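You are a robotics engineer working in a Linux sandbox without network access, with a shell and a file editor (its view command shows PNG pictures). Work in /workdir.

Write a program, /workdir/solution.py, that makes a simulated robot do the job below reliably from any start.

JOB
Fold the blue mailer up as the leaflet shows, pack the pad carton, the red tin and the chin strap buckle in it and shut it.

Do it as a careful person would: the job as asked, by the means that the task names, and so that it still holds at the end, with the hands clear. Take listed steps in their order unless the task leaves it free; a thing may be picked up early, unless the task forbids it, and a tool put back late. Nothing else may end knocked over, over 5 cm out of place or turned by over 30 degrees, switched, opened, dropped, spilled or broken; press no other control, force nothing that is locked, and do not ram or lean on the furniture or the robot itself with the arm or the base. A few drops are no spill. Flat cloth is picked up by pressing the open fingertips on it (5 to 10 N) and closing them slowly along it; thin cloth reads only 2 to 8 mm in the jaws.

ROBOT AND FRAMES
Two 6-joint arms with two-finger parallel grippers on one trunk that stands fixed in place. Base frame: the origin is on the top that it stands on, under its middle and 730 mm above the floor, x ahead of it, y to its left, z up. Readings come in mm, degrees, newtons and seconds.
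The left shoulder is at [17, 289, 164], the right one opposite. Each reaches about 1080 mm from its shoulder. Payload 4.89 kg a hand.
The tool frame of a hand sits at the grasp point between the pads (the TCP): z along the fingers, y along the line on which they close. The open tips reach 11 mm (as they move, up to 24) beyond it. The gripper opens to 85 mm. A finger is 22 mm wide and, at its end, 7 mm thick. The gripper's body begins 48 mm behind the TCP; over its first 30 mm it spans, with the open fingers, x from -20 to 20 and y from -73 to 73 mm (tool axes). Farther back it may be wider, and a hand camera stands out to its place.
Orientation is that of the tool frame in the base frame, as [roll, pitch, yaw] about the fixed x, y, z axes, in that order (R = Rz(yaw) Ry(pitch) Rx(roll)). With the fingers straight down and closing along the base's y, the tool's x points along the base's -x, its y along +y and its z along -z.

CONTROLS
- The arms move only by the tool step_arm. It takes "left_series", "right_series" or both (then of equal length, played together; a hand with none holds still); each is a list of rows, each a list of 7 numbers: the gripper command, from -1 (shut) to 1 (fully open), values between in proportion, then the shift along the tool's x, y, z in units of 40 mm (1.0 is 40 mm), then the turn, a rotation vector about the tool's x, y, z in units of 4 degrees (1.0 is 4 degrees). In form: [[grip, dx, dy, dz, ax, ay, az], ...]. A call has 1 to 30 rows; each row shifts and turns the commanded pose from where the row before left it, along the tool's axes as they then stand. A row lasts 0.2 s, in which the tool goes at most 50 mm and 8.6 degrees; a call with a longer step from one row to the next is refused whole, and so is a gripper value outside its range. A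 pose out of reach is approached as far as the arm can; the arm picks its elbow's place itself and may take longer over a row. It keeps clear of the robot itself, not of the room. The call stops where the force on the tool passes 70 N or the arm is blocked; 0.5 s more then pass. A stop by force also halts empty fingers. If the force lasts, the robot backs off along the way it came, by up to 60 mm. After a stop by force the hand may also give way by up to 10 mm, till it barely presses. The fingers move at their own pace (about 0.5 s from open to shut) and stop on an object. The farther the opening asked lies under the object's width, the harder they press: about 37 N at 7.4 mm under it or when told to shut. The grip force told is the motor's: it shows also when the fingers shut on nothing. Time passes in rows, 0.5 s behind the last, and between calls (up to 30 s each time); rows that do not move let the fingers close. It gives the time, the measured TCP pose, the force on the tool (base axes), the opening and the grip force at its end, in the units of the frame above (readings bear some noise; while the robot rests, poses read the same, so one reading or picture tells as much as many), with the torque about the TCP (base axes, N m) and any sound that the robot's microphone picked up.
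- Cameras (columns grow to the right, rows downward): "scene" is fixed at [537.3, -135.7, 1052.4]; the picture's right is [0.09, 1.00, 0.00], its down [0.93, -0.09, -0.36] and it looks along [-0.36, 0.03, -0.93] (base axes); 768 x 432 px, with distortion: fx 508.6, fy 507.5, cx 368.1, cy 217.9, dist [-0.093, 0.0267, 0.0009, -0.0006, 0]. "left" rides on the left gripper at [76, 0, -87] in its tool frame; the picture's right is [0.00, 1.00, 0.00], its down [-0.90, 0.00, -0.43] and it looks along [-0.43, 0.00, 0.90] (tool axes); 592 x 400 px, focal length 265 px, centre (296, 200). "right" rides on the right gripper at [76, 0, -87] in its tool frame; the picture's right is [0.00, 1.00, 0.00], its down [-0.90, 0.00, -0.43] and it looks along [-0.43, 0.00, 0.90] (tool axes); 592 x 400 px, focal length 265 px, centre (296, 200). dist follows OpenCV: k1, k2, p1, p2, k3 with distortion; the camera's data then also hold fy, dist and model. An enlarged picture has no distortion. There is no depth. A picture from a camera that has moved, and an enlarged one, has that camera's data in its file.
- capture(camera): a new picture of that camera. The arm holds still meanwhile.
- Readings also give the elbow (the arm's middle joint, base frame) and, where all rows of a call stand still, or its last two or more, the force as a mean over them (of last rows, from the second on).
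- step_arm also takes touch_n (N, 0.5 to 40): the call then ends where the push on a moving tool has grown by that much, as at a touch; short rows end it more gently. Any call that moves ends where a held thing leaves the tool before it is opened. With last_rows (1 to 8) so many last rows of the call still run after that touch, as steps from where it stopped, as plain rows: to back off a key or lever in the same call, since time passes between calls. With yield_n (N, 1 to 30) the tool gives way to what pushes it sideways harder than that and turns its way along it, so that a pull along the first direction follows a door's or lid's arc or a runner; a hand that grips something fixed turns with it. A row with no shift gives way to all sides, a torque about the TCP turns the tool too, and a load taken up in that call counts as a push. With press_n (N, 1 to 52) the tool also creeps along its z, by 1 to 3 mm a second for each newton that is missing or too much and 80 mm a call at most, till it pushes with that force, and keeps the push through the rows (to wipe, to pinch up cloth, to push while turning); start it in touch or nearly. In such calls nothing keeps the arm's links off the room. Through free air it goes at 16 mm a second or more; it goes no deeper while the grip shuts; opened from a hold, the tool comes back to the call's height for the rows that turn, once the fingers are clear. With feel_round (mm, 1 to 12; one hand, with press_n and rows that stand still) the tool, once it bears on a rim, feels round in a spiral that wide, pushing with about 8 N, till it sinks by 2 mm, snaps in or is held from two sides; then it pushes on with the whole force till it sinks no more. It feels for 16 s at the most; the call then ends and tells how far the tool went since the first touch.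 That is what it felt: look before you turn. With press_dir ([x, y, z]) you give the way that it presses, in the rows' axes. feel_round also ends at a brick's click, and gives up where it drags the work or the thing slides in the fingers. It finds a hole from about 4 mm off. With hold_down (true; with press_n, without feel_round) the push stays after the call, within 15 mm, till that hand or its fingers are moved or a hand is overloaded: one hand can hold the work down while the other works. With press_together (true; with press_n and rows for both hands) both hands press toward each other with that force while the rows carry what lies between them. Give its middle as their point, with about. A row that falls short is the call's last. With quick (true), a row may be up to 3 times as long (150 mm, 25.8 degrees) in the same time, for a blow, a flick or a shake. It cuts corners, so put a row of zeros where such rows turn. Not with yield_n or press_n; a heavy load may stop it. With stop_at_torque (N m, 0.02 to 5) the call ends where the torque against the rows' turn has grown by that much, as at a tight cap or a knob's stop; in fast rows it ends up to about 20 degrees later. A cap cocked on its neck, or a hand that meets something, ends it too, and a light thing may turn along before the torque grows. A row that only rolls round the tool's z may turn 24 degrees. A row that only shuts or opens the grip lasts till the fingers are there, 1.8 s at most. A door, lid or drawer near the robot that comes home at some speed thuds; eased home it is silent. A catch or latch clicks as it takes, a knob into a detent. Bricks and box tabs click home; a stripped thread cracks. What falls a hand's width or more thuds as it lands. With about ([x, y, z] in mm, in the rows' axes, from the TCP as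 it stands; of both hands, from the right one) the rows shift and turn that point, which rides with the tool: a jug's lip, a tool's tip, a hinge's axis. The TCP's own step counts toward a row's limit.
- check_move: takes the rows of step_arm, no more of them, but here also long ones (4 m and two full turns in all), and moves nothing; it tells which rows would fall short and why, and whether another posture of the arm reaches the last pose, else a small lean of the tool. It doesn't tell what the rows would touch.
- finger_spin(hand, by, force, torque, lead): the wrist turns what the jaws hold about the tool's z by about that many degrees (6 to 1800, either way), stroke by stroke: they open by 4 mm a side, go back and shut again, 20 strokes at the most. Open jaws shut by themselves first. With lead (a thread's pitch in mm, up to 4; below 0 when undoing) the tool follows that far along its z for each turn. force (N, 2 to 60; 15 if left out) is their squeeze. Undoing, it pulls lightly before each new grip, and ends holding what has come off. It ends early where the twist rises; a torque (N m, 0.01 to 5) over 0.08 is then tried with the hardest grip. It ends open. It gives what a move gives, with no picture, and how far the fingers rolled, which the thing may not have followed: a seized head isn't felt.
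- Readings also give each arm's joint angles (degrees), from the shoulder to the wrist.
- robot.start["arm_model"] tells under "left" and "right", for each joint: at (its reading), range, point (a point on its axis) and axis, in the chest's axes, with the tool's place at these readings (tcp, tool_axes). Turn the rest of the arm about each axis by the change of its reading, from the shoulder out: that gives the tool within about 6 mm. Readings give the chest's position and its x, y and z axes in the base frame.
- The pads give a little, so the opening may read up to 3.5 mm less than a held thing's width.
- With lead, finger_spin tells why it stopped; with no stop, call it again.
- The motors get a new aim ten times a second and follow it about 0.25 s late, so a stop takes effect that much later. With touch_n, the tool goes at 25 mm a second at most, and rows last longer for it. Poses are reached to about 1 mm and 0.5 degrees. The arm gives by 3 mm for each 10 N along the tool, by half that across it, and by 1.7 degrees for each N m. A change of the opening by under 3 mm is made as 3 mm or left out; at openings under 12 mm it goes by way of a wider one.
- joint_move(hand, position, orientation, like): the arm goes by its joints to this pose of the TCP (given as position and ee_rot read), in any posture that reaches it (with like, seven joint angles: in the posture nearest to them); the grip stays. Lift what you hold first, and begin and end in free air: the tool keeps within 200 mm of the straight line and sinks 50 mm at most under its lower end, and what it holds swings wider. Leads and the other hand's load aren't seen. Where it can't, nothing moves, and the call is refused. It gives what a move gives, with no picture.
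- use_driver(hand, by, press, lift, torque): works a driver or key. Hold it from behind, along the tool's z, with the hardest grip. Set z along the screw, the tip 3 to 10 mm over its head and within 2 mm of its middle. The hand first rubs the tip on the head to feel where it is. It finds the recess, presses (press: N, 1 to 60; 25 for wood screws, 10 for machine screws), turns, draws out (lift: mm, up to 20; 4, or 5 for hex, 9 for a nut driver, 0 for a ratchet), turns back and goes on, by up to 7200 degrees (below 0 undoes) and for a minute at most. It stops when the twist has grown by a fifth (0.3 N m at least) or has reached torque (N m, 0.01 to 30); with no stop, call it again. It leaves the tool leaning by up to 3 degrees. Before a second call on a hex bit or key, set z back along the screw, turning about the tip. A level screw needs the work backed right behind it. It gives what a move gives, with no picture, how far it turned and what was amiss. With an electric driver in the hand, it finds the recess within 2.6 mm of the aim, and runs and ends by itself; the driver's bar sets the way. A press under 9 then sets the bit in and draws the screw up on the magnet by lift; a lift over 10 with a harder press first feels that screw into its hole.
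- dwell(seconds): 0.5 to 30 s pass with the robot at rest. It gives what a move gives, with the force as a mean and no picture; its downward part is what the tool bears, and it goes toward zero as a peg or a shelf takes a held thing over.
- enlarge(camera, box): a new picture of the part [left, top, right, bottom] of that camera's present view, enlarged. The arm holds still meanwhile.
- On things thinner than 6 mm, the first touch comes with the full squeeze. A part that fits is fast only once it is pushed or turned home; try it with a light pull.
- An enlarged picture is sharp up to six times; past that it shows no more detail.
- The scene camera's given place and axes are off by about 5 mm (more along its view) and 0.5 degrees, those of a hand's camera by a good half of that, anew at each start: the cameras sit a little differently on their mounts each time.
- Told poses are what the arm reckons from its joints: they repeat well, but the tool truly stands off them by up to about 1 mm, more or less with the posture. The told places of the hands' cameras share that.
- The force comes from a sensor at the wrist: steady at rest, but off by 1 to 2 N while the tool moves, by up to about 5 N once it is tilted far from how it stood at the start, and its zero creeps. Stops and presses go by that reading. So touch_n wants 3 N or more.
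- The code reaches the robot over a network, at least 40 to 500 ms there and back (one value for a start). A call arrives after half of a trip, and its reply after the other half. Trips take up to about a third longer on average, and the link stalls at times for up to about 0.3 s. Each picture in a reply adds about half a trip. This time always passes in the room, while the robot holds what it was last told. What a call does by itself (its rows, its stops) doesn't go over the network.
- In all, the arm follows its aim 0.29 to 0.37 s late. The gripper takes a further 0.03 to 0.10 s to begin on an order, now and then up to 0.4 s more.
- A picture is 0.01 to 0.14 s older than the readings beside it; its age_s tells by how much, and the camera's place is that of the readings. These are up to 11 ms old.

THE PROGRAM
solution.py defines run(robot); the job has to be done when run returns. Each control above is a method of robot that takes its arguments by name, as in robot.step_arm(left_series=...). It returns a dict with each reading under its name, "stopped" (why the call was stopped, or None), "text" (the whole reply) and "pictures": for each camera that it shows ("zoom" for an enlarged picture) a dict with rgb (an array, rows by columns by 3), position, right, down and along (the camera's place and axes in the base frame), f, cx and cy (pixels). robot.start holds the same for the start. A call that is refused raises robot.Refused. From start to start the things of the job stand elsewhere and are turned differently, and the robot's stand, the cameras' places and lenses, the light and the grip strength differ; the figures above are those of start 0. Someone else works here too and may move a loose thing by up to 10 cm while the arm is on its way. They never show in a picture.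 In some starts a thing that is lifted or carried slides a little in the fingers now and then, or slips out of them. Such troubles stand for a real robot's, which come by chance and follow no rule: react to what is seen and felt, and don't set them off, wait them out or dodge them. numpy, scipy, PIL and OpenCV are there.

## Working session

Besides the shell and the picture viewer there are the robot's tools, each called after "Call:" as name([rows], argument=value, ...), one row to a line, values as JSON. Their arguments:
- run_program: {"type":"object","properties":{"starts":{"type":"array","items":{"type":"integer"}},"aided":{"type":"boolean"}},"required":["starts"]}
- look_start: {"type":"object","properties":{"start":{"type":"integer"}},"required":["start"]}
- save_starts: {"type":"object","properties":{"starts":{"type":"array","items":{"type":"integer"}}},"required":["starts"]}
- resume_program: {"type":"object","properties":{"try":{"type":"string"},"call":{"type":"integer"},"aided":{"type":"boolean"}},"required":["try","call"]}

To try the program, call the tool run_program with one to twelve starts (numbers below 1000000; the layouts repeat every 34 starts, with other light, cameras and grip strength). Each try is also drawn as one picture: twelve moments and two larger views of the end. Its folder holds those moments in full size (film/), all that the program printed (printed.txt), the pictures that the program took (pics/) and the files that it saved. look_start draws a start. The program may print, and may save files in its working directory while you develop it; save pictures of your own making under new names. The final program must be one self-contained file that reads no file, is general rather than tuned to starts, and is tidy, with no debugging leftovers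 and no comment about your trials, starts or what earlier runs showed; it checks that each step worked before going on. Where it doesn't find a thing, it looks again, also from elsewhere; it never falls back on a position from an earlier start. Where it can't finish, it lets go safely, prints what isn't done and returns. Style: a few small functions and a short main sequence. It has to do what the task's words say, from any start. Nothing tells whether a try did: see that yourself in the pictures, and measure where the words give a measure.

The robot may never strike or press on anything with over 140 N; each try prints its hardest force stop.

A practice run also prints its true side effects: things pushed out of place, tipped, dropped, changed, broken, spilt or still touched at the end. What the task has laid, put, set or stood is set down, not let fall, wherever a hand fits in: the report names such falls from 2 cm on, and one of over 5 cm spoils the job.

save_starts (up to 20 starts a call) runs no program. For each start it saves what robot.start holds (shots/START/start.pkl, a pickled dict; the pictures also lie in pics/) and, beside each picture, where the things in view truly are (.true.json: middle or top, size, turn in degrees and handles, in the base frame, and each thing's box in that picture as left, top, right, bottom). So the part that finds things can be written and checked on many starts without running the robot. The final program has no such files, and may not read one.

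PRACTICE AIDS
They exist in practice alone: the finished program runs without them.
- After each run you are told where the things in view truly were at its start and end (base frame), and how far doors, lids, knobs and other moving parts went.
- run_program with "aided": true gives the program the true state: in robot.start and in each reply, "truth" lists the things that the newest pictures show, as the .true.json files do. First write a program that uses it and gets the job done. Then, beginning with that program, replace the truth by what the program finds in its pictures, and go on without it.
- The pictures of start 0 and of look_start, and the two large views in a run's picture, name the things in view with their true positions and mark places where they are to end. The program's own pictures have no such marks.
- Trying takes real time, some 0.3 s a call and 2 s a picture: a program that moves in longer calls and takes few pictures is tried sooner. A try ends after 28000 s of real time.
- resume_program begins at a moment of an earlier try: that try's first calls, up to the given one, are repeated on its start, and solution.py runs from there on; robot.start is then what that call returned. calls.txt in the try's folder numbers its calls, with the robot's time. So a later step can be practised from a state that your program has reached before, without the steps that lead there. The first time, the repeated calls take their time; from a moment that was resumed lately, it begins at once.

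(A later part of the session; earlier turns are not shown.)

View /workdir/tmp/m0.png

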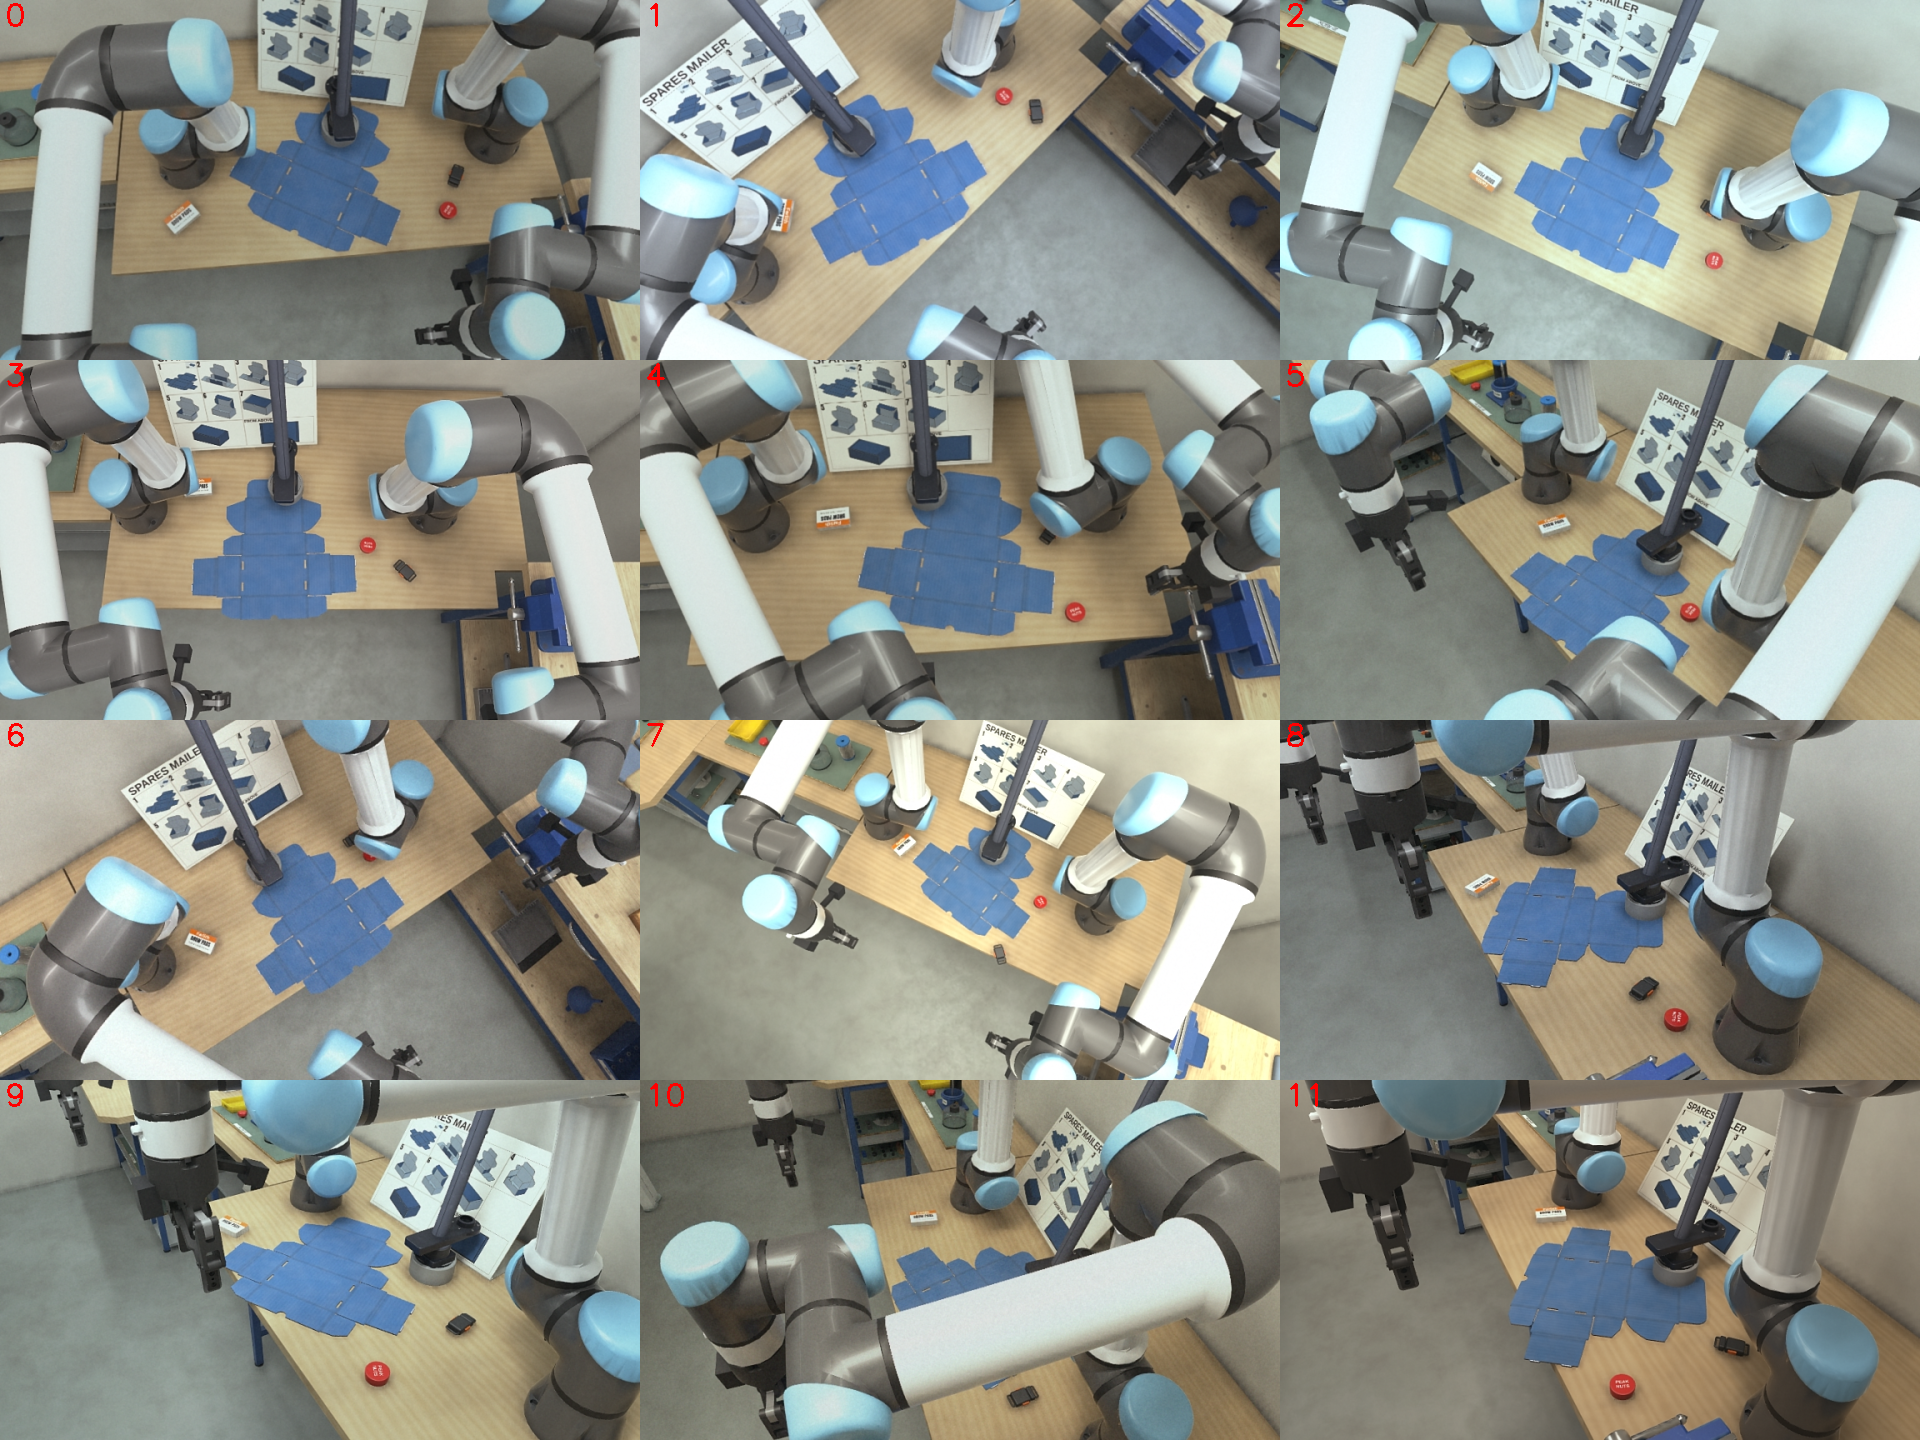

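View /workdir/tmp/m1.png

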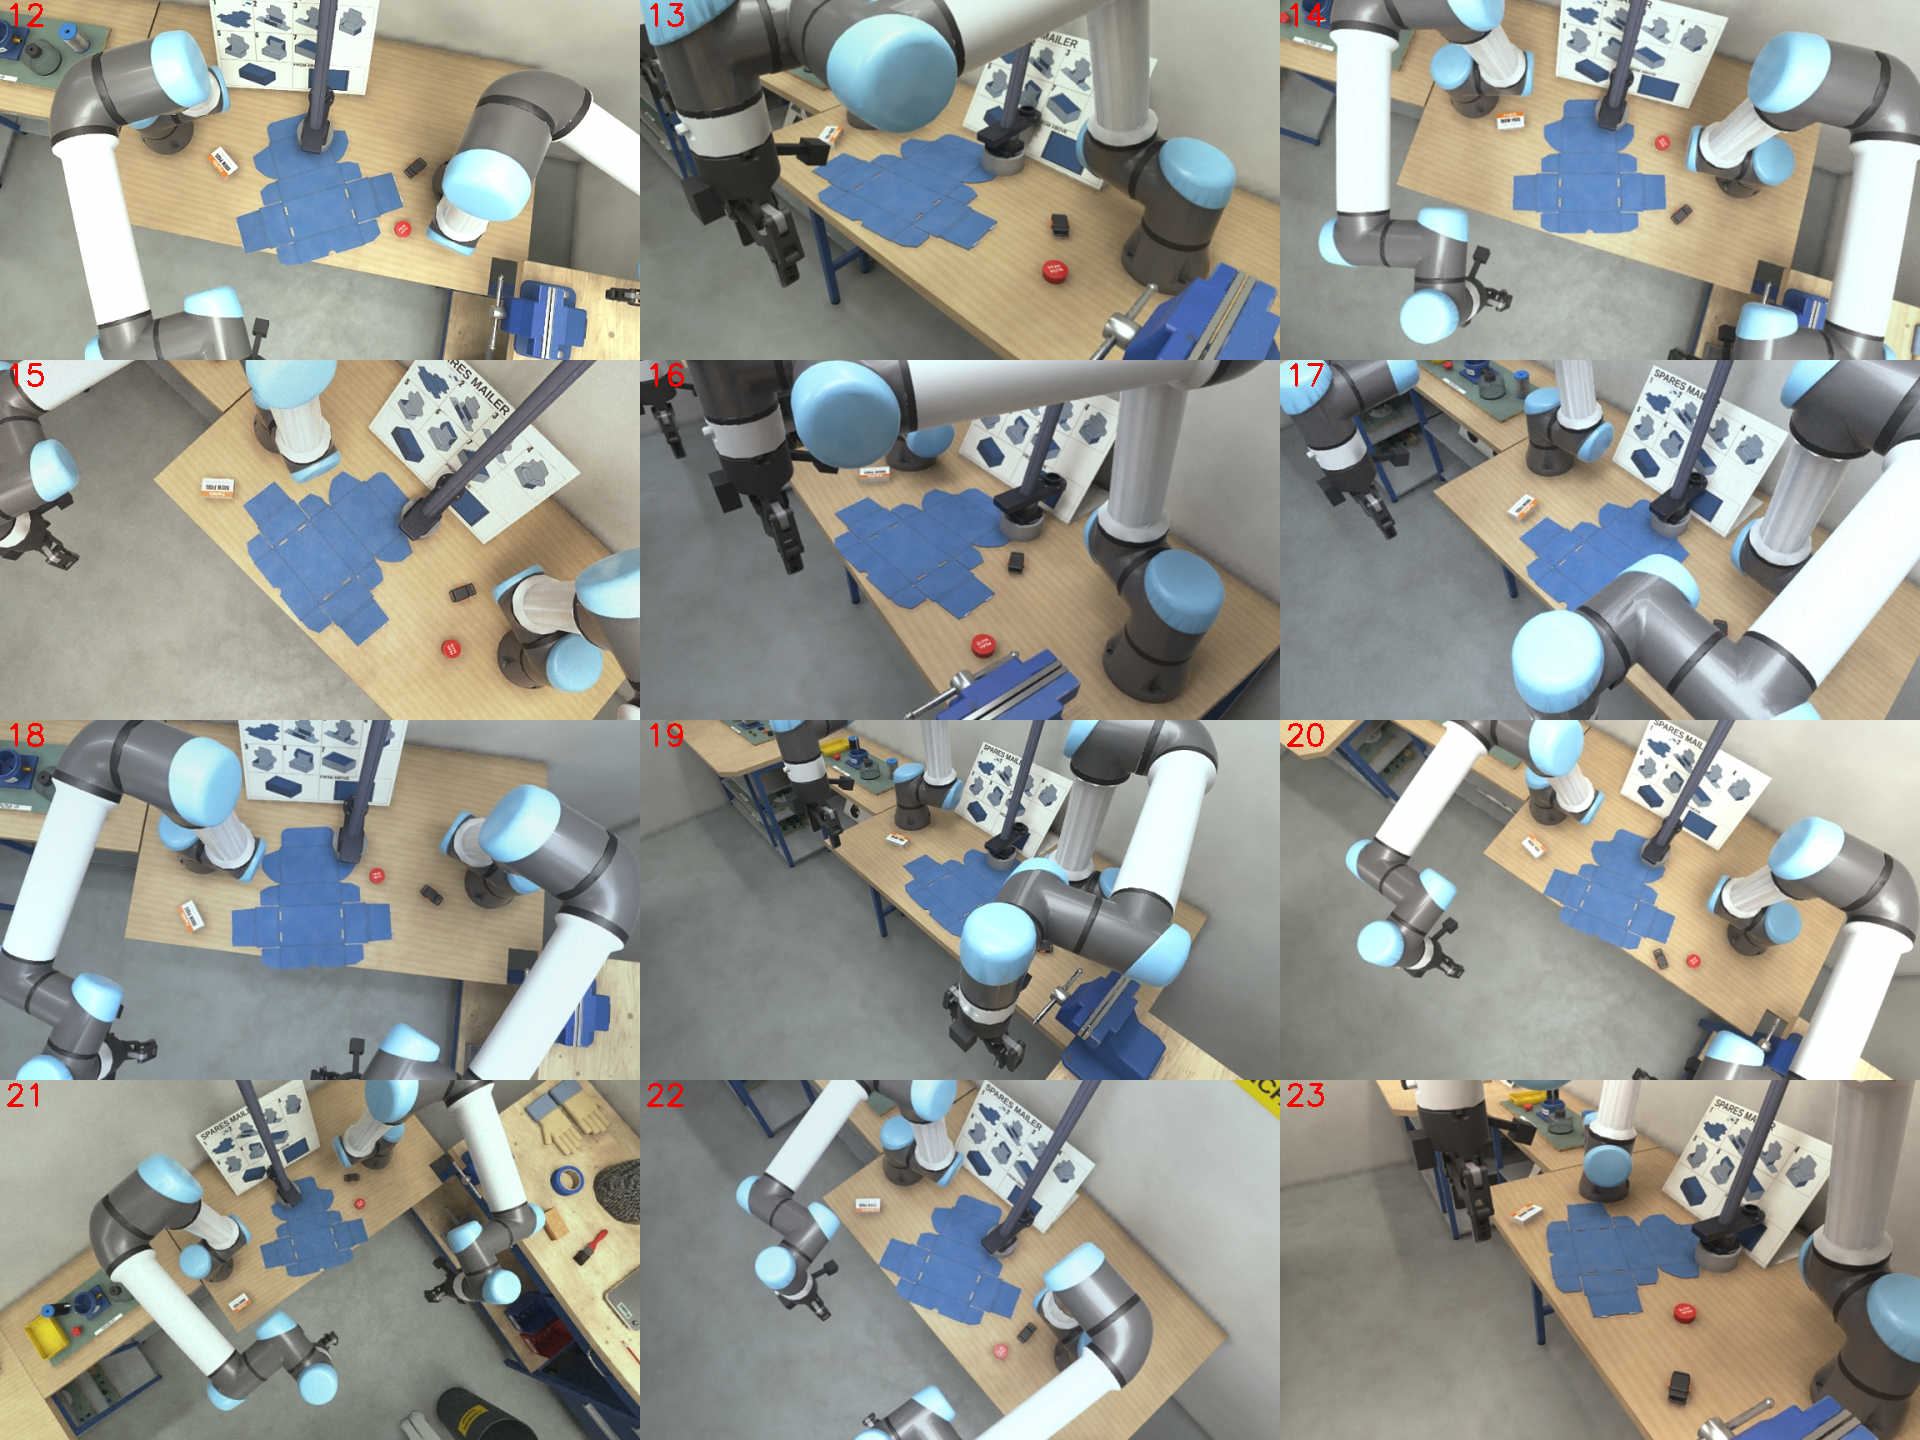

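View /workdir/tmp/m2.png

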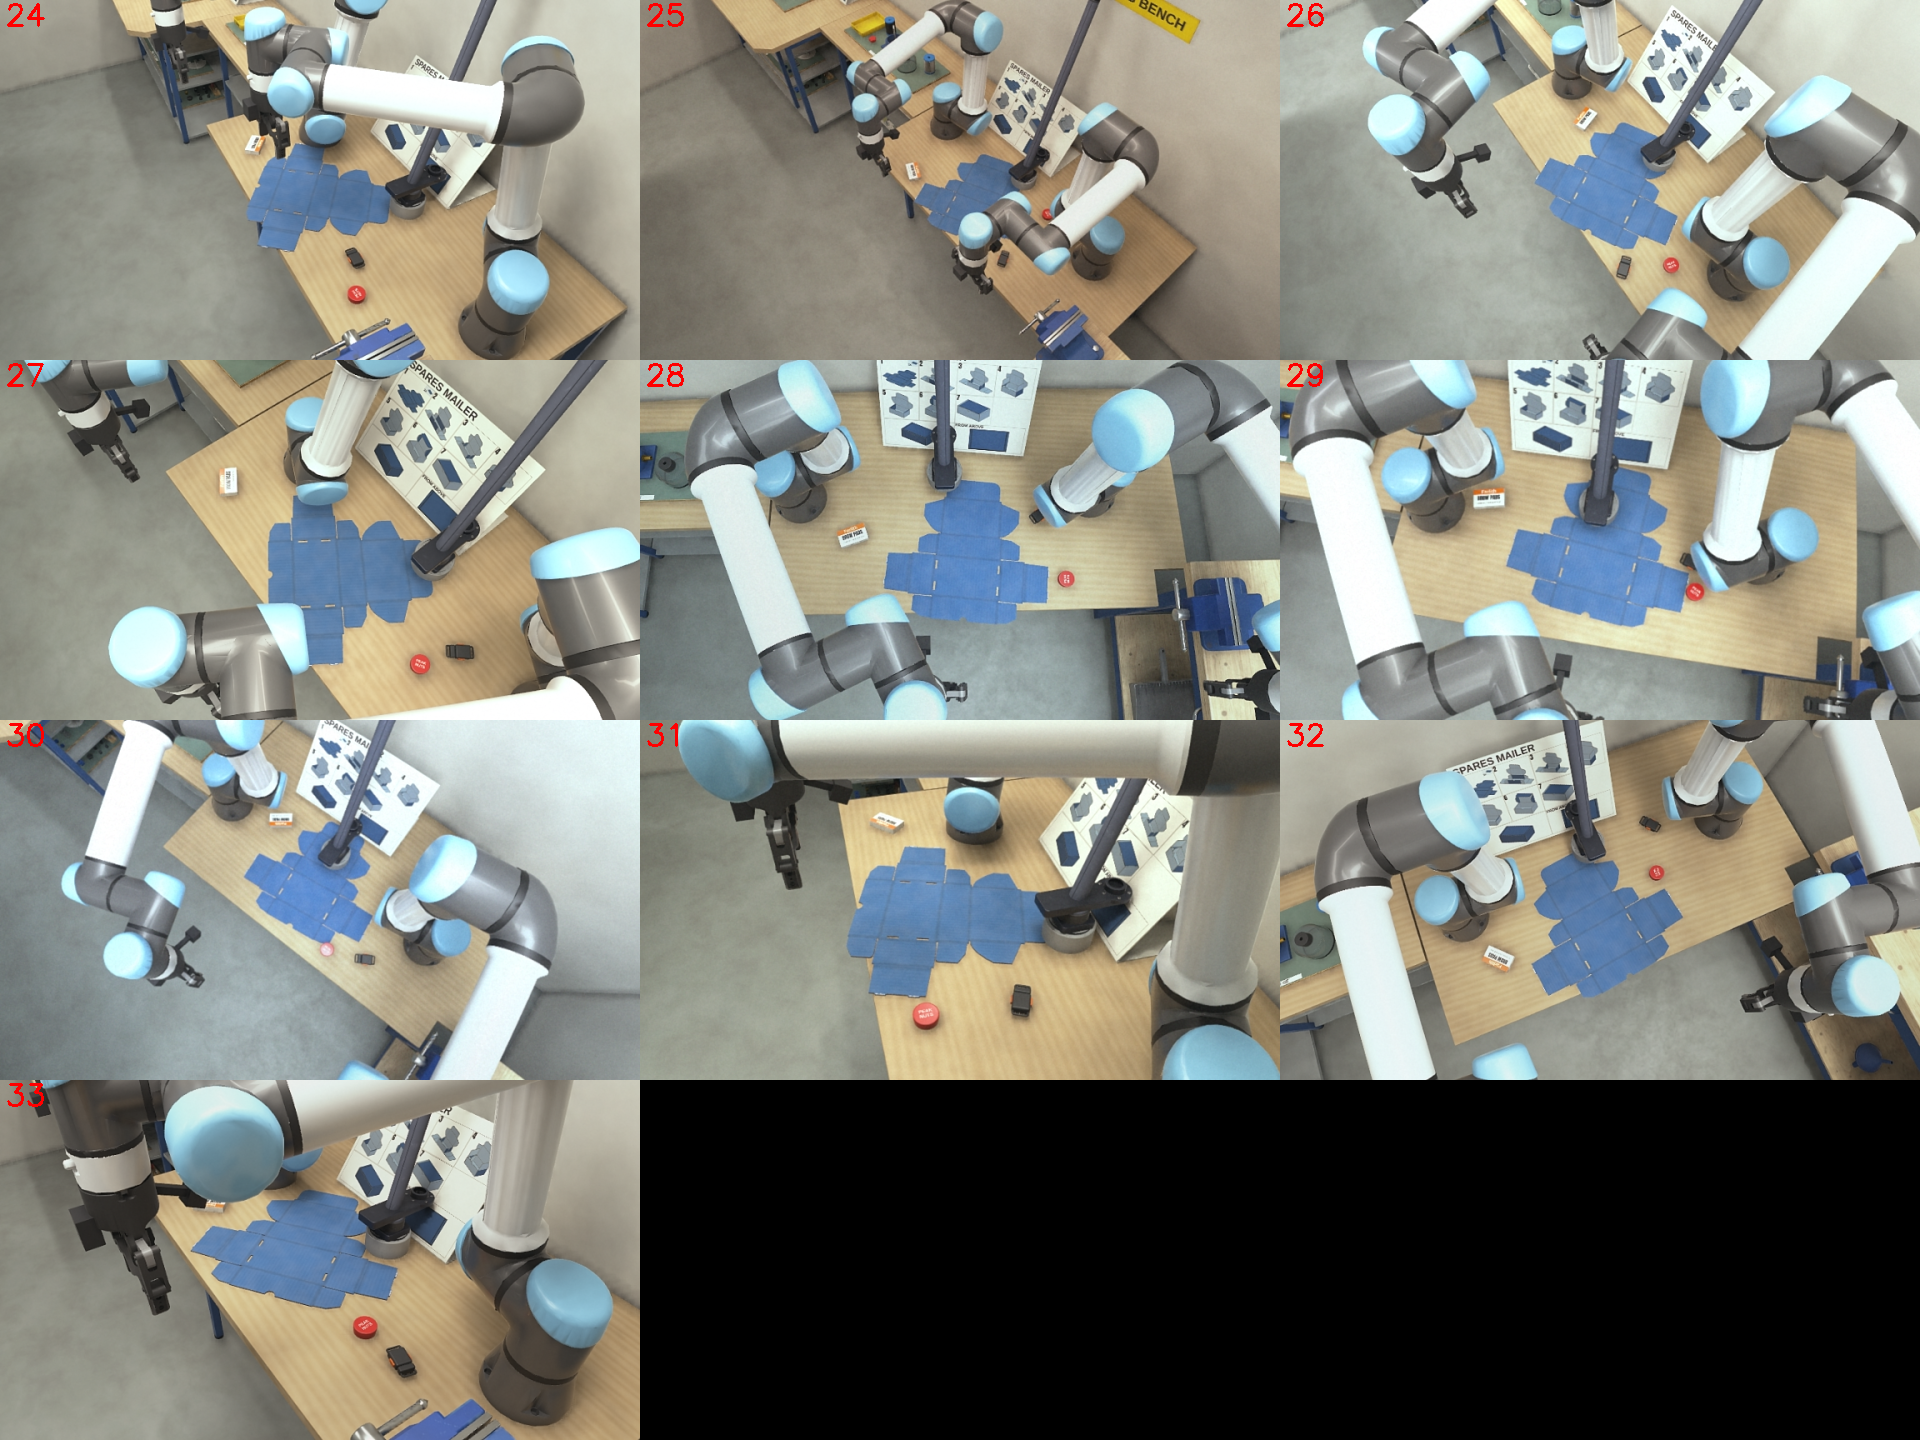

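```bash
cd /workdir; cat > solution.py <<'E'
import numpy as np, cv2, json
def run(robot):
    p=robot.start['pictures']['scene']
    def proj(P):
        d=np.array(P)-p['position']; z=d@p['along']
        return p['cx']+p['f']*(d@p['right'])/z, p['cy']+p['f']*(d@p['down'])/z
    def shot(P,w):
        u,v=proj(P); h=w*432/768
        l=int(max(0,min(768-w,u-w/2))); t=int(max(0,min(432-h,v-h/2)))
        r=robot.enlarge(camera='scene',box=[l,t,int(l+w),int(t+h)])
        z=r['pictures']['zoom']; print(z['rgb'].shape, {k:v for k,v in z.items() if k!='rgb'})
        print(r['text'])
        return r
    T={t['name']:t for t in robot.start['truth']}
    m=T['blue mailer']['centre']
    shot([-150,-50,150],300)
    shot([-150,-130,180],140)
    shot([-150,30,180],140)
    shot([-120,-130,80],140)
    shot([-120,30,80],140)
    r=shot([m[0]-60,m[1],0],400)
    print(json.dumps(r.get('truth')))
E
```

```text
(no output)
```

Call:
run_program(starts=[20,28], aided=true)

```text
start 20: the program ran to its end; ended at 3 s after 6 calls; force stops 0; side effects: none; picture: runs/004_start20/film.png
truly, at the start (base frame, mm): blue mailer middle [248.0, -29.0, 2.0], turned 102.0 degrees; pad carton middle [223.0, -367.0, 9.0], turned 79.0 degrees; blue mailer inside top [244.0, -30.0, 3.0], turned 102.0 degrees; red tin middle [248.0, 305.0, 9.0], turned 160.0 degrees; chin strap buckle middle [303.0, 212.0, 8.0], turned -124.0 degrees; vice screw bar middle [380.0, 528.0, 216.0], turned to -0.0 degrees (shut 0.0, open 200.0); vice jaw middle [380.0, 602.0, 240.0], slid to -0.0 (shut 0.0, open 80.0); blue mailer left front ear middle [357.0, -123.0, 2.0], turned to -0.0 degrees (shut 90.0, open 0.0)
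truly, at the end (base frame, mm): blue mailer middle [248.0, -29.0, 2.0], turned 102.0 degrees; pad carton middle [223.0, -367.0, 9.0], turned 79.0 degrees; blue mailer inside top [244.0, -30.0, 3.0], turned 102.0 degrees; red tin middle [248.0, 305.0, 9.0], turned 160.0 degrees; chin strap buckle middle [303.0, 212.0, 8.0], turned -124.0 degrees; vice screw bar middle [380.0, 528.0, 216.0], turned to -0.0 degrees (shut 0.0, open 200.0); vice jaw middle [380.0, 602.0, 240.0], slid to -0.0 (shut 0.0, open 80.0); blue mailer left front ear middle [357.0, -123.0, 2.0], turned to -0.0 degrees (shut 90.0, open 0.0)
truly, parts that move: vice screw bar turns from 0 (shut) to 200 (open) degrees: -0 at the start, -0 to -0 on the way, -0 at the end; vice jaw slides from 0 (shut) to 80 (open) mm: -0 at the start, -0 to -0 on the way, -0 at the end; blue mailer left front ear turns from 90 (shut) to 0 (open) degrees: -0 at the start, -0 to -0 on the way, -0 at the end
 'f': 2060.7, 'cx': -59.1, 'cy': 1024.3, 'age_s': 0.039}
5.17 times; it has an f, cx and cy of its own
(435, 768, 3) {'position': array([ 522.4,   71.5, 1097.7]), 'right': array([-0.5742,  0.8187,  0.    ]), 'down': array([ 0.7899,  0.554 , -0.2631]), 'along': array([-0.2154, -0.1511, -0.9648]), 'f': 2063.0, 'cx': -336.6, 'cy': 862.8, 'age_s': 0.036}
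5.17 times; it has an f, cx and cy of its own
(435, 768, 3) {'position': array([ 522.4,   71.5, 1097.7]), 'right': array([-0.5742,  0.8187,  0.    ]), 'down': array([ 0.7899,  0.554 , -0.2631]), 'along': array([-0.2154, -0.1511, -0.9648]), 'f': 2106.3, 'cx': 4.3, 'cy': 880.9, 'age_s': 0.018}
5.28 times; it has an f, cx and cy of its own
(435, 768, 3) {'position': array([ 522.4,   71.5, 1097.7]), 'right': array([-0.5742,  0.8187,  0.    ]), 'down': array([ 0.7899,  0.554 , -0.2631]), 'along': array([-0.2154, -0.1511, -0.9648]), 'f': 2100.1, 'cx': -253.1, 'cy': 725.1, 'age_s': 0.025}
5.26 times; it has an f, cx and cy of its own
(435, 768, 3) {'position': array([ 522.4,   71.5, 1097.7]), 'right': array([-0.5742,  0.8187,  0.    ]), 'down': array([ 0.7899,  0.554 , -0.2631]), 'along': array([-0.2154, -0.1511, -0.9648]), 'f': 739.9, 'cx': 307.7, 'cy': 240.2, 'age_s': 0.021}
1.85 times; it has an f, cx and cy of its own
[{"name": "blue mailer", "centre": [248.0, -29.0, 2.0], "size": [186.0, 113.0, 3.0], "yaw": 102.0, "tilt": 0, "foot_top_z": [0.0, 3.0]}, {"name": "pad carton", "centre": [223.0, -367.0, 9.0], "size": [80.0, 48.0, 17.0], "yaw": 79.0, "tilt": 0, "foot_top_z": [0.0, 17.0]}, {"name": "blue mailer inside", "top": [244.0, -30.0, 3.0], "size": [142.0, 86.0], "yaw": 102.0}, {"name": "red tin", "centre": [248.0, 305.0, 9.0], "size": [44.0, 44.0, 17.0], "yaw": 160.0, "tilt": 0, "foot_top_z": [0.0, 17.0]}, {"name": "chin strap buckle", "centre": [303.0, 212.0, 8.0], "size": [67.0, 37.0, 16.0], "yaw": -124.0, "tilt": 0, "foot_top_z": [0.0, 16.0]}, {"name": "vice screw bar", "centre": [380.0, 528.0, 216.0], "handles": [[380.0, 526.0, 216.0]], "moves": "turns", "axis": [0.0, 1.0, 0.0], "pivot": [380.0, 544.0, 216.0], "now": -0.0, "shut_open": [0.0, 200.0]}, {"name": "vice jaw",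 "centre": [380.0, 602.0, 240.0], "moves": "slides", "axis": [0.0, -1.0, 0.0], "now": -0.0, "shut_open": [0.0, 80.0]}, {"name": "blue mailer left front ear", "centre": [357.0, -123.0, 2.0], "handles": [[357.0, -143.0, 2.0]], "moves": "turns", "axis": [-0.98, -0.21, 0.0], "pivot": [354.0, -98.0, 2.0], "now": -0.0, "shut_open": [90.0, 0.0]}]

start 28: the program ran to its end; ended at 1 s after 6 calls; force stops 0; side effects: none; picture: runs/004_start28/film.png
truly, at the start (base frame, mm): blue mailer middle [302.0, 55.0, 2.0], turned 84.0 degrees; pad carton middle [176.0, -262.0, 9.0], turned 109.0 degrees; blue mailer inside top [298.0, 56.0, 3.0], turned 84.0 degrees; red tin middle [313.0, 329.0, 9.0], turned 176.0 degrees; chin strap buckle middle [124.0, 272.0, 8.0], turned 122.0 degrees; vice jaw middle [430.0, 603.0, 240.0], slid to -0.0 (shut 0.0, open 80.0); vice screw bar middle [430.0, 528.0, 216.0], turned to -0.0 degrees (shut 0.0, open 200.0); sanding block middle [760.0, 728.0, 185.0], turned -6.0 degrees; masking tape middle [665.0, 888.0, 183.0], turned -90.0 degrees; left finishing bench drawer middle [721.0, 796.0, 48.0], slid to 0.0 (shut 0.0, open 415.0); blue mailer left front ear middle [375.0, -69.0, 2.0], turned to -0.0 degrees (shut 90.0, open 0.0); blue mailer front wall middle [389.0, 46.0, 2.0], turned to -0.0 degrees (shut 90.0, open 0.0); blue mailer right front ear middle [401.0, 160.0, 2.0], turned to -0.0 degrees (shut 90.0, open 0.0); blue mailer left outer wall middle [288.0, -69.0, 2.0], turned to -0.0 degrees (shut 90.0, open 0.0); blue mailer left wall top middle [284.0, -104.0, 2.0], turned to 0.0 degrees (shut 90.0, open 0.0); paint brush middle [920.0, 808.0, 177.0], turned -82.0 degrees
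truly, at the end (base frame, mm): blue mailer middle [302.0, 55.0, 2.0], turned 84.0 degrees; pad carton middle [176.0, -262.0, 9.0], turned 109.0 degrees; blue mailer inside top [298.0, 56.0, 3.0], turned 84.0 degrees; red tin middle [313.0, 329.0, 9.0], turned 176.0 degrees; chin strap buckle middle [124.0, 272.0, 8.0], turned 122.0 degrees; vice jaw middle [430.0, 603.0, 240.0], slid to -0.0 (shut 0.0, open 80.0); vice screw bar middle [430.0, 528.0, 216.0], turned to -0.0 degrees (shut 0.0, open 200.0); sanding block middle [760.0, 728.0, 185.0], turned -6.0 degrees; masking tape middle [665.0, 888.0, 183.0], turned -90.0 degrees; left finishing bench drawer middle [721.0, 796.0, 48.0], slid to 0.0 (shut 0.0, open 415.0); blue mailer left front ear middle [375.0, -69.0, 2.0], turned to -0.0 degrees (shut 90.0, open 0.0); blue mailer front wall middle [389.0, 46.0, 2.0], turned to -0.0 degrees (shut 90.0, open 0.0); blue mailer right front ear middle [401.0, 160.0, 2.0], turned to -0.0 degrees (shut 90.0, open 0.0); blue mailer left outer wall middle [288.0, -69.0, 2.0], turned to -0.0 degrees (shut 90.0, open 0.0); blue mailer left wall top middle [284.0, -104.0, 2.0], turned to 0.0 degrees (shut 90.0, open 0.0); paint brush middle [920.0, 808.0, 177.0], turned -82.0 degrees
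truly, parts that move: vice jaw slides from 0 (shut) to 80 (open) mm: -0 at the start, -0 to -0 on the way, -0 at the end; vice screw bar turns from 0 (shut) to 200 (open) degrees: -0 at the start, -0 to -0 on the way, -0 at the end; left finishing bench drawer slides from 0 (shut) to 415 (open) mm: 0 at the start, 0 to 0 on the way, 0 at the end; blue mailer left front ear turns from 90 (shut) to 0 (open) degrees: -0 at the start, -0 to -0 on the way, -0 at the end; blue mailer front wall turns from 90 (shut) to 0 (open) degrees: -0 at the start, -0 to -0 on the way, -0 at the end; blue mailer right front ear turns from 90 (shut) to 0 (open) degrees: -0 at the start, -0 to -0 on the way, -0 at the end; blue mailer left outer wall turns from 90 (shut) to 0 (open) degrees: -0 at the start, -0 to -0 on the way, -0 at the end; blue mailer left wall top turns from 90 (shut) to 0 (open) degrees: 0 at the start, 0 to 0 on the way, 0 at the end
 "pad carton", "centre": [176.0, -262.0, 9.0], "size": [80.0, 48.0, 17.0], "yaw": 109.0, "tilt": 0, "foot_top_z": [0.0, 17.0]}, {"name": "blue mailer inside", "top": [298.0, 56.0, 3.0], "size": [142.0, 86.0], "yaw": 84.0}, {"name": "red tin", "centre": [313.0, 329.0, 9.0], "size": [44.0, 44.0, 17.0], "yaw": 176.0, "tilt": 0, "foot_top_z": [0.0, 17.0]}, {"name": "chin strap buckle", "centre": [124.0, 272.0, 8.0], "size": [67.0, 37.0, 16.0], "yaw": 122.0, "tilt": 0, "foot_top_z": [0.0, 16.0]}, {"name": "vice jaw", "centre": [430.0, 603.0, 240.0], "moves": "slides", "axis": [0.0, -1.0, 0.0], "now": -0.0, "shut_open": [0.0, 80.0]}, {"name": "vice screw bar", "centre": [430.0, 528.0, 216.0], "handles": [[430.0, 526.0, 216.0]], "moves": "turns", "axis": [0.0, 1.0, 0.0], "pivot": [430.0, 544.0, 216.0], "now": -0.0, "shut_open": [0.0, 200.0]},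 {"name": "sanding block", "centre": [760.0, 728.0, 185.0], "size": [110.0, 62.0, 30.0], "yaw": -6.0, "tilt": 0, "foot_top_z": [170.0, 200.0]}, {"name": "masking tape", "centre": [665.0, 888.0, 183.0], "size": [112.0, 112.0, 25.0], "yaw": -90.0, "tilt": 0, "foot_top_z": [170.0, 195.0]}, {"name": "left finishing bench drawer", "centre": [721.0, 796.0, 48.0], "handles": [[721.0, 614.0, 69.0]], "moves": "slides", "axis": [0.0, -1.0, 0.0], "now": 0.0, "shut_open": [0.0, 415.0]}, {"name": "blue mailer left front ear", "centre": [375.0, -69.0, 2.0], "handles": [[369.0, -87.0, 2.0]], "moves": "turns", "axis": [-0.99, 0.11, 0.0], "pivot": [380.0, -44.0, 2.0], "now": -0.0, "shut_open": [90.0, 0.0]}, {"name": "blue mailer front wall", "centre": [389.0, 46.0, 2.0], "moves": "turns", "axis": [-0.11, -0.99, 0.0], "pivot": [358.0, 49.0, 2.0], "now": -0.0, "shut_open": [90.0, 0.0]}, {"name": "blue mailer right front ear", "centre": [401.0, 160.0, 2.0], "handles": [[399.0, 180.0, 2.0]], "moves": "turns", "axis": [0.99, -0.11, 0.0], "pivot": [400.0, 135.0, 2.0], "now": -0.0, "shut_open": [90.0, 0.0]}, {"name": "blue mailer left outer wall", "centre": [288.0, -69.0, 2.0], "moves": "turns", "axis": [-0.99, 0.11, 0.0], "pivot": [291.0, -37.0, 2.0], "now": -0.0, "shut_open": [90.0, 0.0]}, {"name": "blue mailer left wall top", "centre": [284.0, -104.0, 2.0], "moves": "turns", "axis": [-0.99, 0.11, 0.0], "pivot": [284.0, -100.0, 2.0], "now": 0.0, "shut_open": [90.0, 0.0]}, {"name": "paint brush", "centre": [920.0, 808.0, 177.0], "size": [176.0, 41.0, 13.0], "yaw": -82.0, "tilt": 0, "foot_top_z": [170.0, 183.0], "handles": [[913.0, 859.0, 176.0]]}]
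```

```bash
cd /workdir; ls runs/004_start20 runs/004_start20/*/; python3 -c "
import cv2,glob,numpy as np
f=sorted(glob.glob('runs/004_start20/pics/*zoom*.png'));print(f)
ims=[cv2.resize(cv2.imread(x),(960,540),interpolation=cv2.INTER_CUBIC) for x in f]
cv2.imwrite('tmp/a.png',np.vstack([np.hstack(ims[i*2:i*2+2]) for i in range(3)]))
"
```

```text
runs/004_start20:
calls.txt
film
film.png
pics
printed.txt
solution.py

runs/004_start20/film/:
00_0s.png
01_0s.png
02_0s.png
03_0s.png
04_0s.png
05_0s.png
06_3s.png
07_3s.png
08_3s.png
09_3s.png
10_3s.png
11_3s.png

runs/004_start20/pics/:
000_left.json
000_left.png
000_right.json
000_right.png
000_scene.json
000_scene.png
001_zoom.json
001_zoom.png
002_zoom.json
002_zoom.png
003_zoom.json
003_zoom.png
004_zoom.json
004_zoom.png
005_zoom.json
005_zoom.png
006_zoom.json
006_zoom.png
['runs/004_start20/pics/001_zoom.png', 'runs/004_start20/pics/002_zoom.png', 'runs/004_start20/pics/003_zoom.png', 'runs/004_start20/pics/004_zoom.png', 'runs/004_start20/pics/005_zoom.png', 'runs/004_start20/pics/006_zoom.png']
```

View /workdir/tmp/a.png

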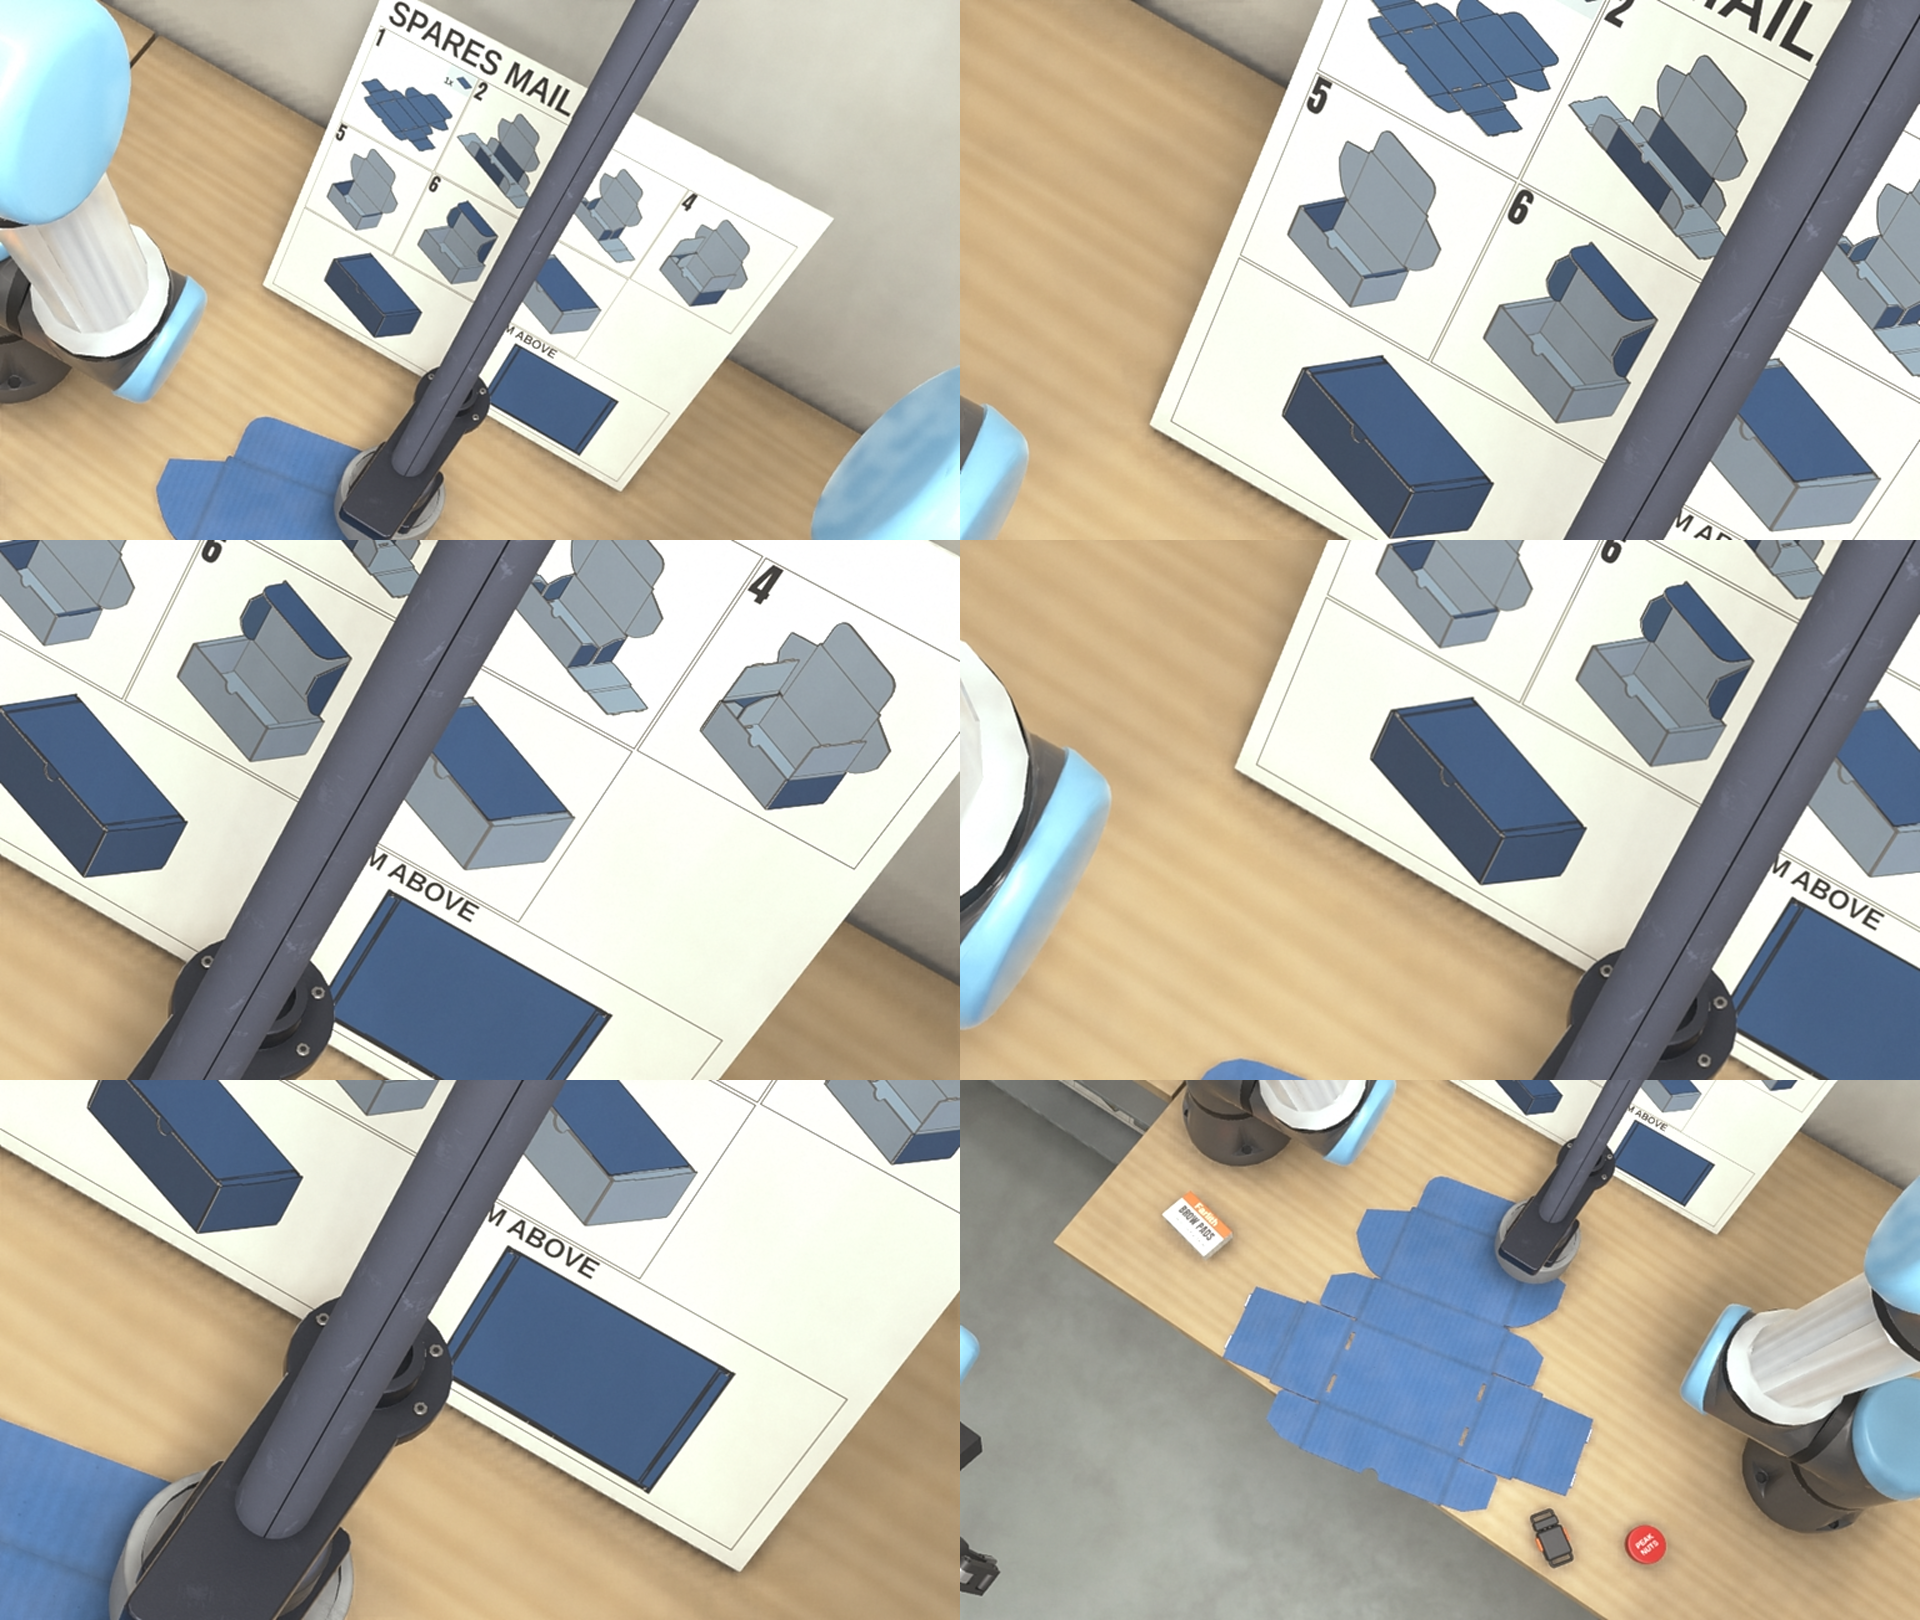

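```bash
cd /workdir; cat > tmp/geo.py <<'E'
import pickle, numpy as np, cv2, json, collections
D=collections.defaultdict(list)
others=collections.defaultdict(list)
for i in range(34):
    t=json.load(open(f'shots/{i}/pics/000_scene.true.json'))['things']
    d={x['name']:x for x in t}
    m=d['blue mailer']; c=np.array(m['centre']); a=np.radians(m['yaw'])
    R=np.array([[np.cos(a),-np.sin(a),0],[np.sin(a),np.cos(a),0],[0,0,1]])
    for n,x in d.items():
        if n.startswith('blue mailer ') and 'pivot' in x:
            D[n].append(np.r_[(np.array(x['centre'])-c)@R,(np.array(x['pivot'])-c)@R,np.array(x['axis'])@R, (np.array(x['handles'][0])-c)@R if 'handles' in x else [0,0,0], x['shut_open']])
        elif not n.startswith('blue'):
            others[n].append((i,x.get('centre')))
np.set_printoptions(suppress=True,linewidth=200,precision=1)
for n,v in sorted(D.items()): print(n,len(v),np.mean(v,0))
for n,v in others.items(): print(n,len(v), v[:6] if 'vice' in n or 'leaf' in n else '')
E
python3 tmp/geo.py
cat > tmp/rect.py <<'E'
import numpy as np, cv2, json,sys
def load(f):
    p=json.load(open(f[:-4]+'.json')); p={k:(np.array(v) if isinstance(v,list) else v) for k,v in p.items()}
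    p['rgb']=cv2.imread(f)[:,:,::-1]; return p
def proj(p,P):
    d=P-p['position']; z=d@p['along']; x=d@p['right']/z; y=d@p['down']/z
    if 'dist' in p:
        k1,k2,p1,p2,k3=p['dist']; r=x*x+y*y; s=1+k1*r+k2*r*r+k3*r**3
        x,y=x*s+2*p1*x*y+p2*(r+2*x*x), y*s+p1*(r+2*y*y)+2*p2*x*y
    return p['cx']+p['f']*x,p['cy']+p.get('fy',p['f'])*y
def rect(p,c,yaw,xr,yr,s,z=3):
    a=np.radians(yaw); X,Y=np.meshgrid(np.arange(xr[0],xr[1],1/s),np.arange(yr[1],yr[0],-1/s))
    P=np.stack([c[0]+X*np.cos(a)-Y*np.sin(a),c[1]+X*np.sin(a)+Y*np.cos(a),X*0+z],-1)
    u,v=proj(p,P)
    return cv2.remap(np.ascontiguousarray(p['rgb']),u.astype('f4'),v.astype('f4'),cv2.INTER_CUBIC)
if __name__=='__main__':
    p=load('runs/004_start28/pics/006_zoom.png')
    im=rect(p,(302,55),84,(-250,250),(-150,310),3)[:,:,::-1].copy()
    for x in range(-250,251,50):
        cv2.line(im,((x+250)*3,0),((x+250)*3,15),(0,0,255),1); cv2.putText(im,str(x),((x+250)*3,30),0,.5,(0,0,255))
    for y in range(-150,311,50):
        cv2.line(im,(0,(310-y)*3),(15,(310-y)*3),(0,0,255),1); cv2.putText(im,str(y),(20,(310-y)*3),0,.5,(0,0,255))
    cv2.imwrite('tmp/a.png',im)
E
python3 tmp/rect.py
```

```text
blue mailer back wall 2 [ 0.5 88.3  0.   0.3 56.3  0.   1.  -0.   0.   0.   0.   0.  90.   0. ]
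blue mailer front wall 29 [  0.  -87.7   0.    0.  -56.5   0.   -1.   -0.    0.    0.    0.    0.   90.    0. ]
blue mailer left back ear 3 [-115.    86.4    0.   -90.2   88.6    0.    -0.     1.     0.  -134.9   82.8    0.    90.     0. ]
blue mailer left front ear 31 [-114.9  -86.7    0.   -89.9  -88.8    0.    -0.     1.     0.  -134.4  -82.8    0.    90.     0. ]
blue mailer left inner wall 17 [-194.2   -0.2    0.  -163.2   -0.3    0.    -0.     1.     0.  -217.6   -0.2    0.    90.     0. ]
blue mailer left outer wall 15 [-125.1    0.1    0.   -93.4    0.1    0.    -0.     1.     0.     0.     0.     0.    90.     0. ]
blue mailer left wall top 17 [-159.9   -0.1    0.  -156.4   -0.1    0.    -0.     1.     0.     0.     0.     0.    90.     0. ]
blue mailer lid 1 [  0.5 174.1   0.    0.4 118.7   0.    1.    0.    0.    0.    0.    0.   90.    0. ]
blue mailer right back ear 4 [115.2  86.3   0.   90.1  88.7   0.   -0.   -1.    0.  134.6  82.5   0.   90.    0. ]
blue mailer right front ear 25 [115.  -86.7   0.   90.  -88.7   0.    0.   -1.    0.  134.5 -82.6   0.   90.    0. ]
blue mailer right inner wall 15 [194.2   0.1   0.  163.1   0.    0.    0.   -1.    0.  217.5   0.    0.   90.    0. ]
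blue mailer right lid wing 3 [105.9 174.8   0.   82.4 172.4   0.   -0.   -1.    0.  128.5 186.    0.   90.    0. ]
blue mailer right outer wall 14 [125.    0.2   0.   93.3   0.2   0.    0.   -1.    0.    0.    0.    0.   90.    0. ]
blue mailer right wall top 15 [159.9   0.1   0.  156.3   0.3   0.    0.   -1.    0.    0.    0.    0.   90.    0. ]
pad carton 34 
red tin 31 
chin strap buckle 33 
vice screw bar 25 [(0, [380.0, 428.0, 216.0]), (1, [380.0, 528.0, 216.0]), (2, [430.0, 478.0, 216.0]), (3, [380.0, 528.0, 216.0]), (4, [430.0, 478.0, 216.0]), (6, [380.0, 528.0, 216.0])]
vice jaw 20 [(0, [380.0, 502.0, 240.0]), (1, [380.0, 602.0, 240.0]), (2, [430.0, 553.0, 240.0]), (3, [380.0, 602.0, 240.0]), (4, [430.0, 552.0, 240.0]), (6, [380.0, 602.0, 240.0])]
sanding block 9 
left finishing bench drawer 4 
masking tape 1 
paint brush 1 
```

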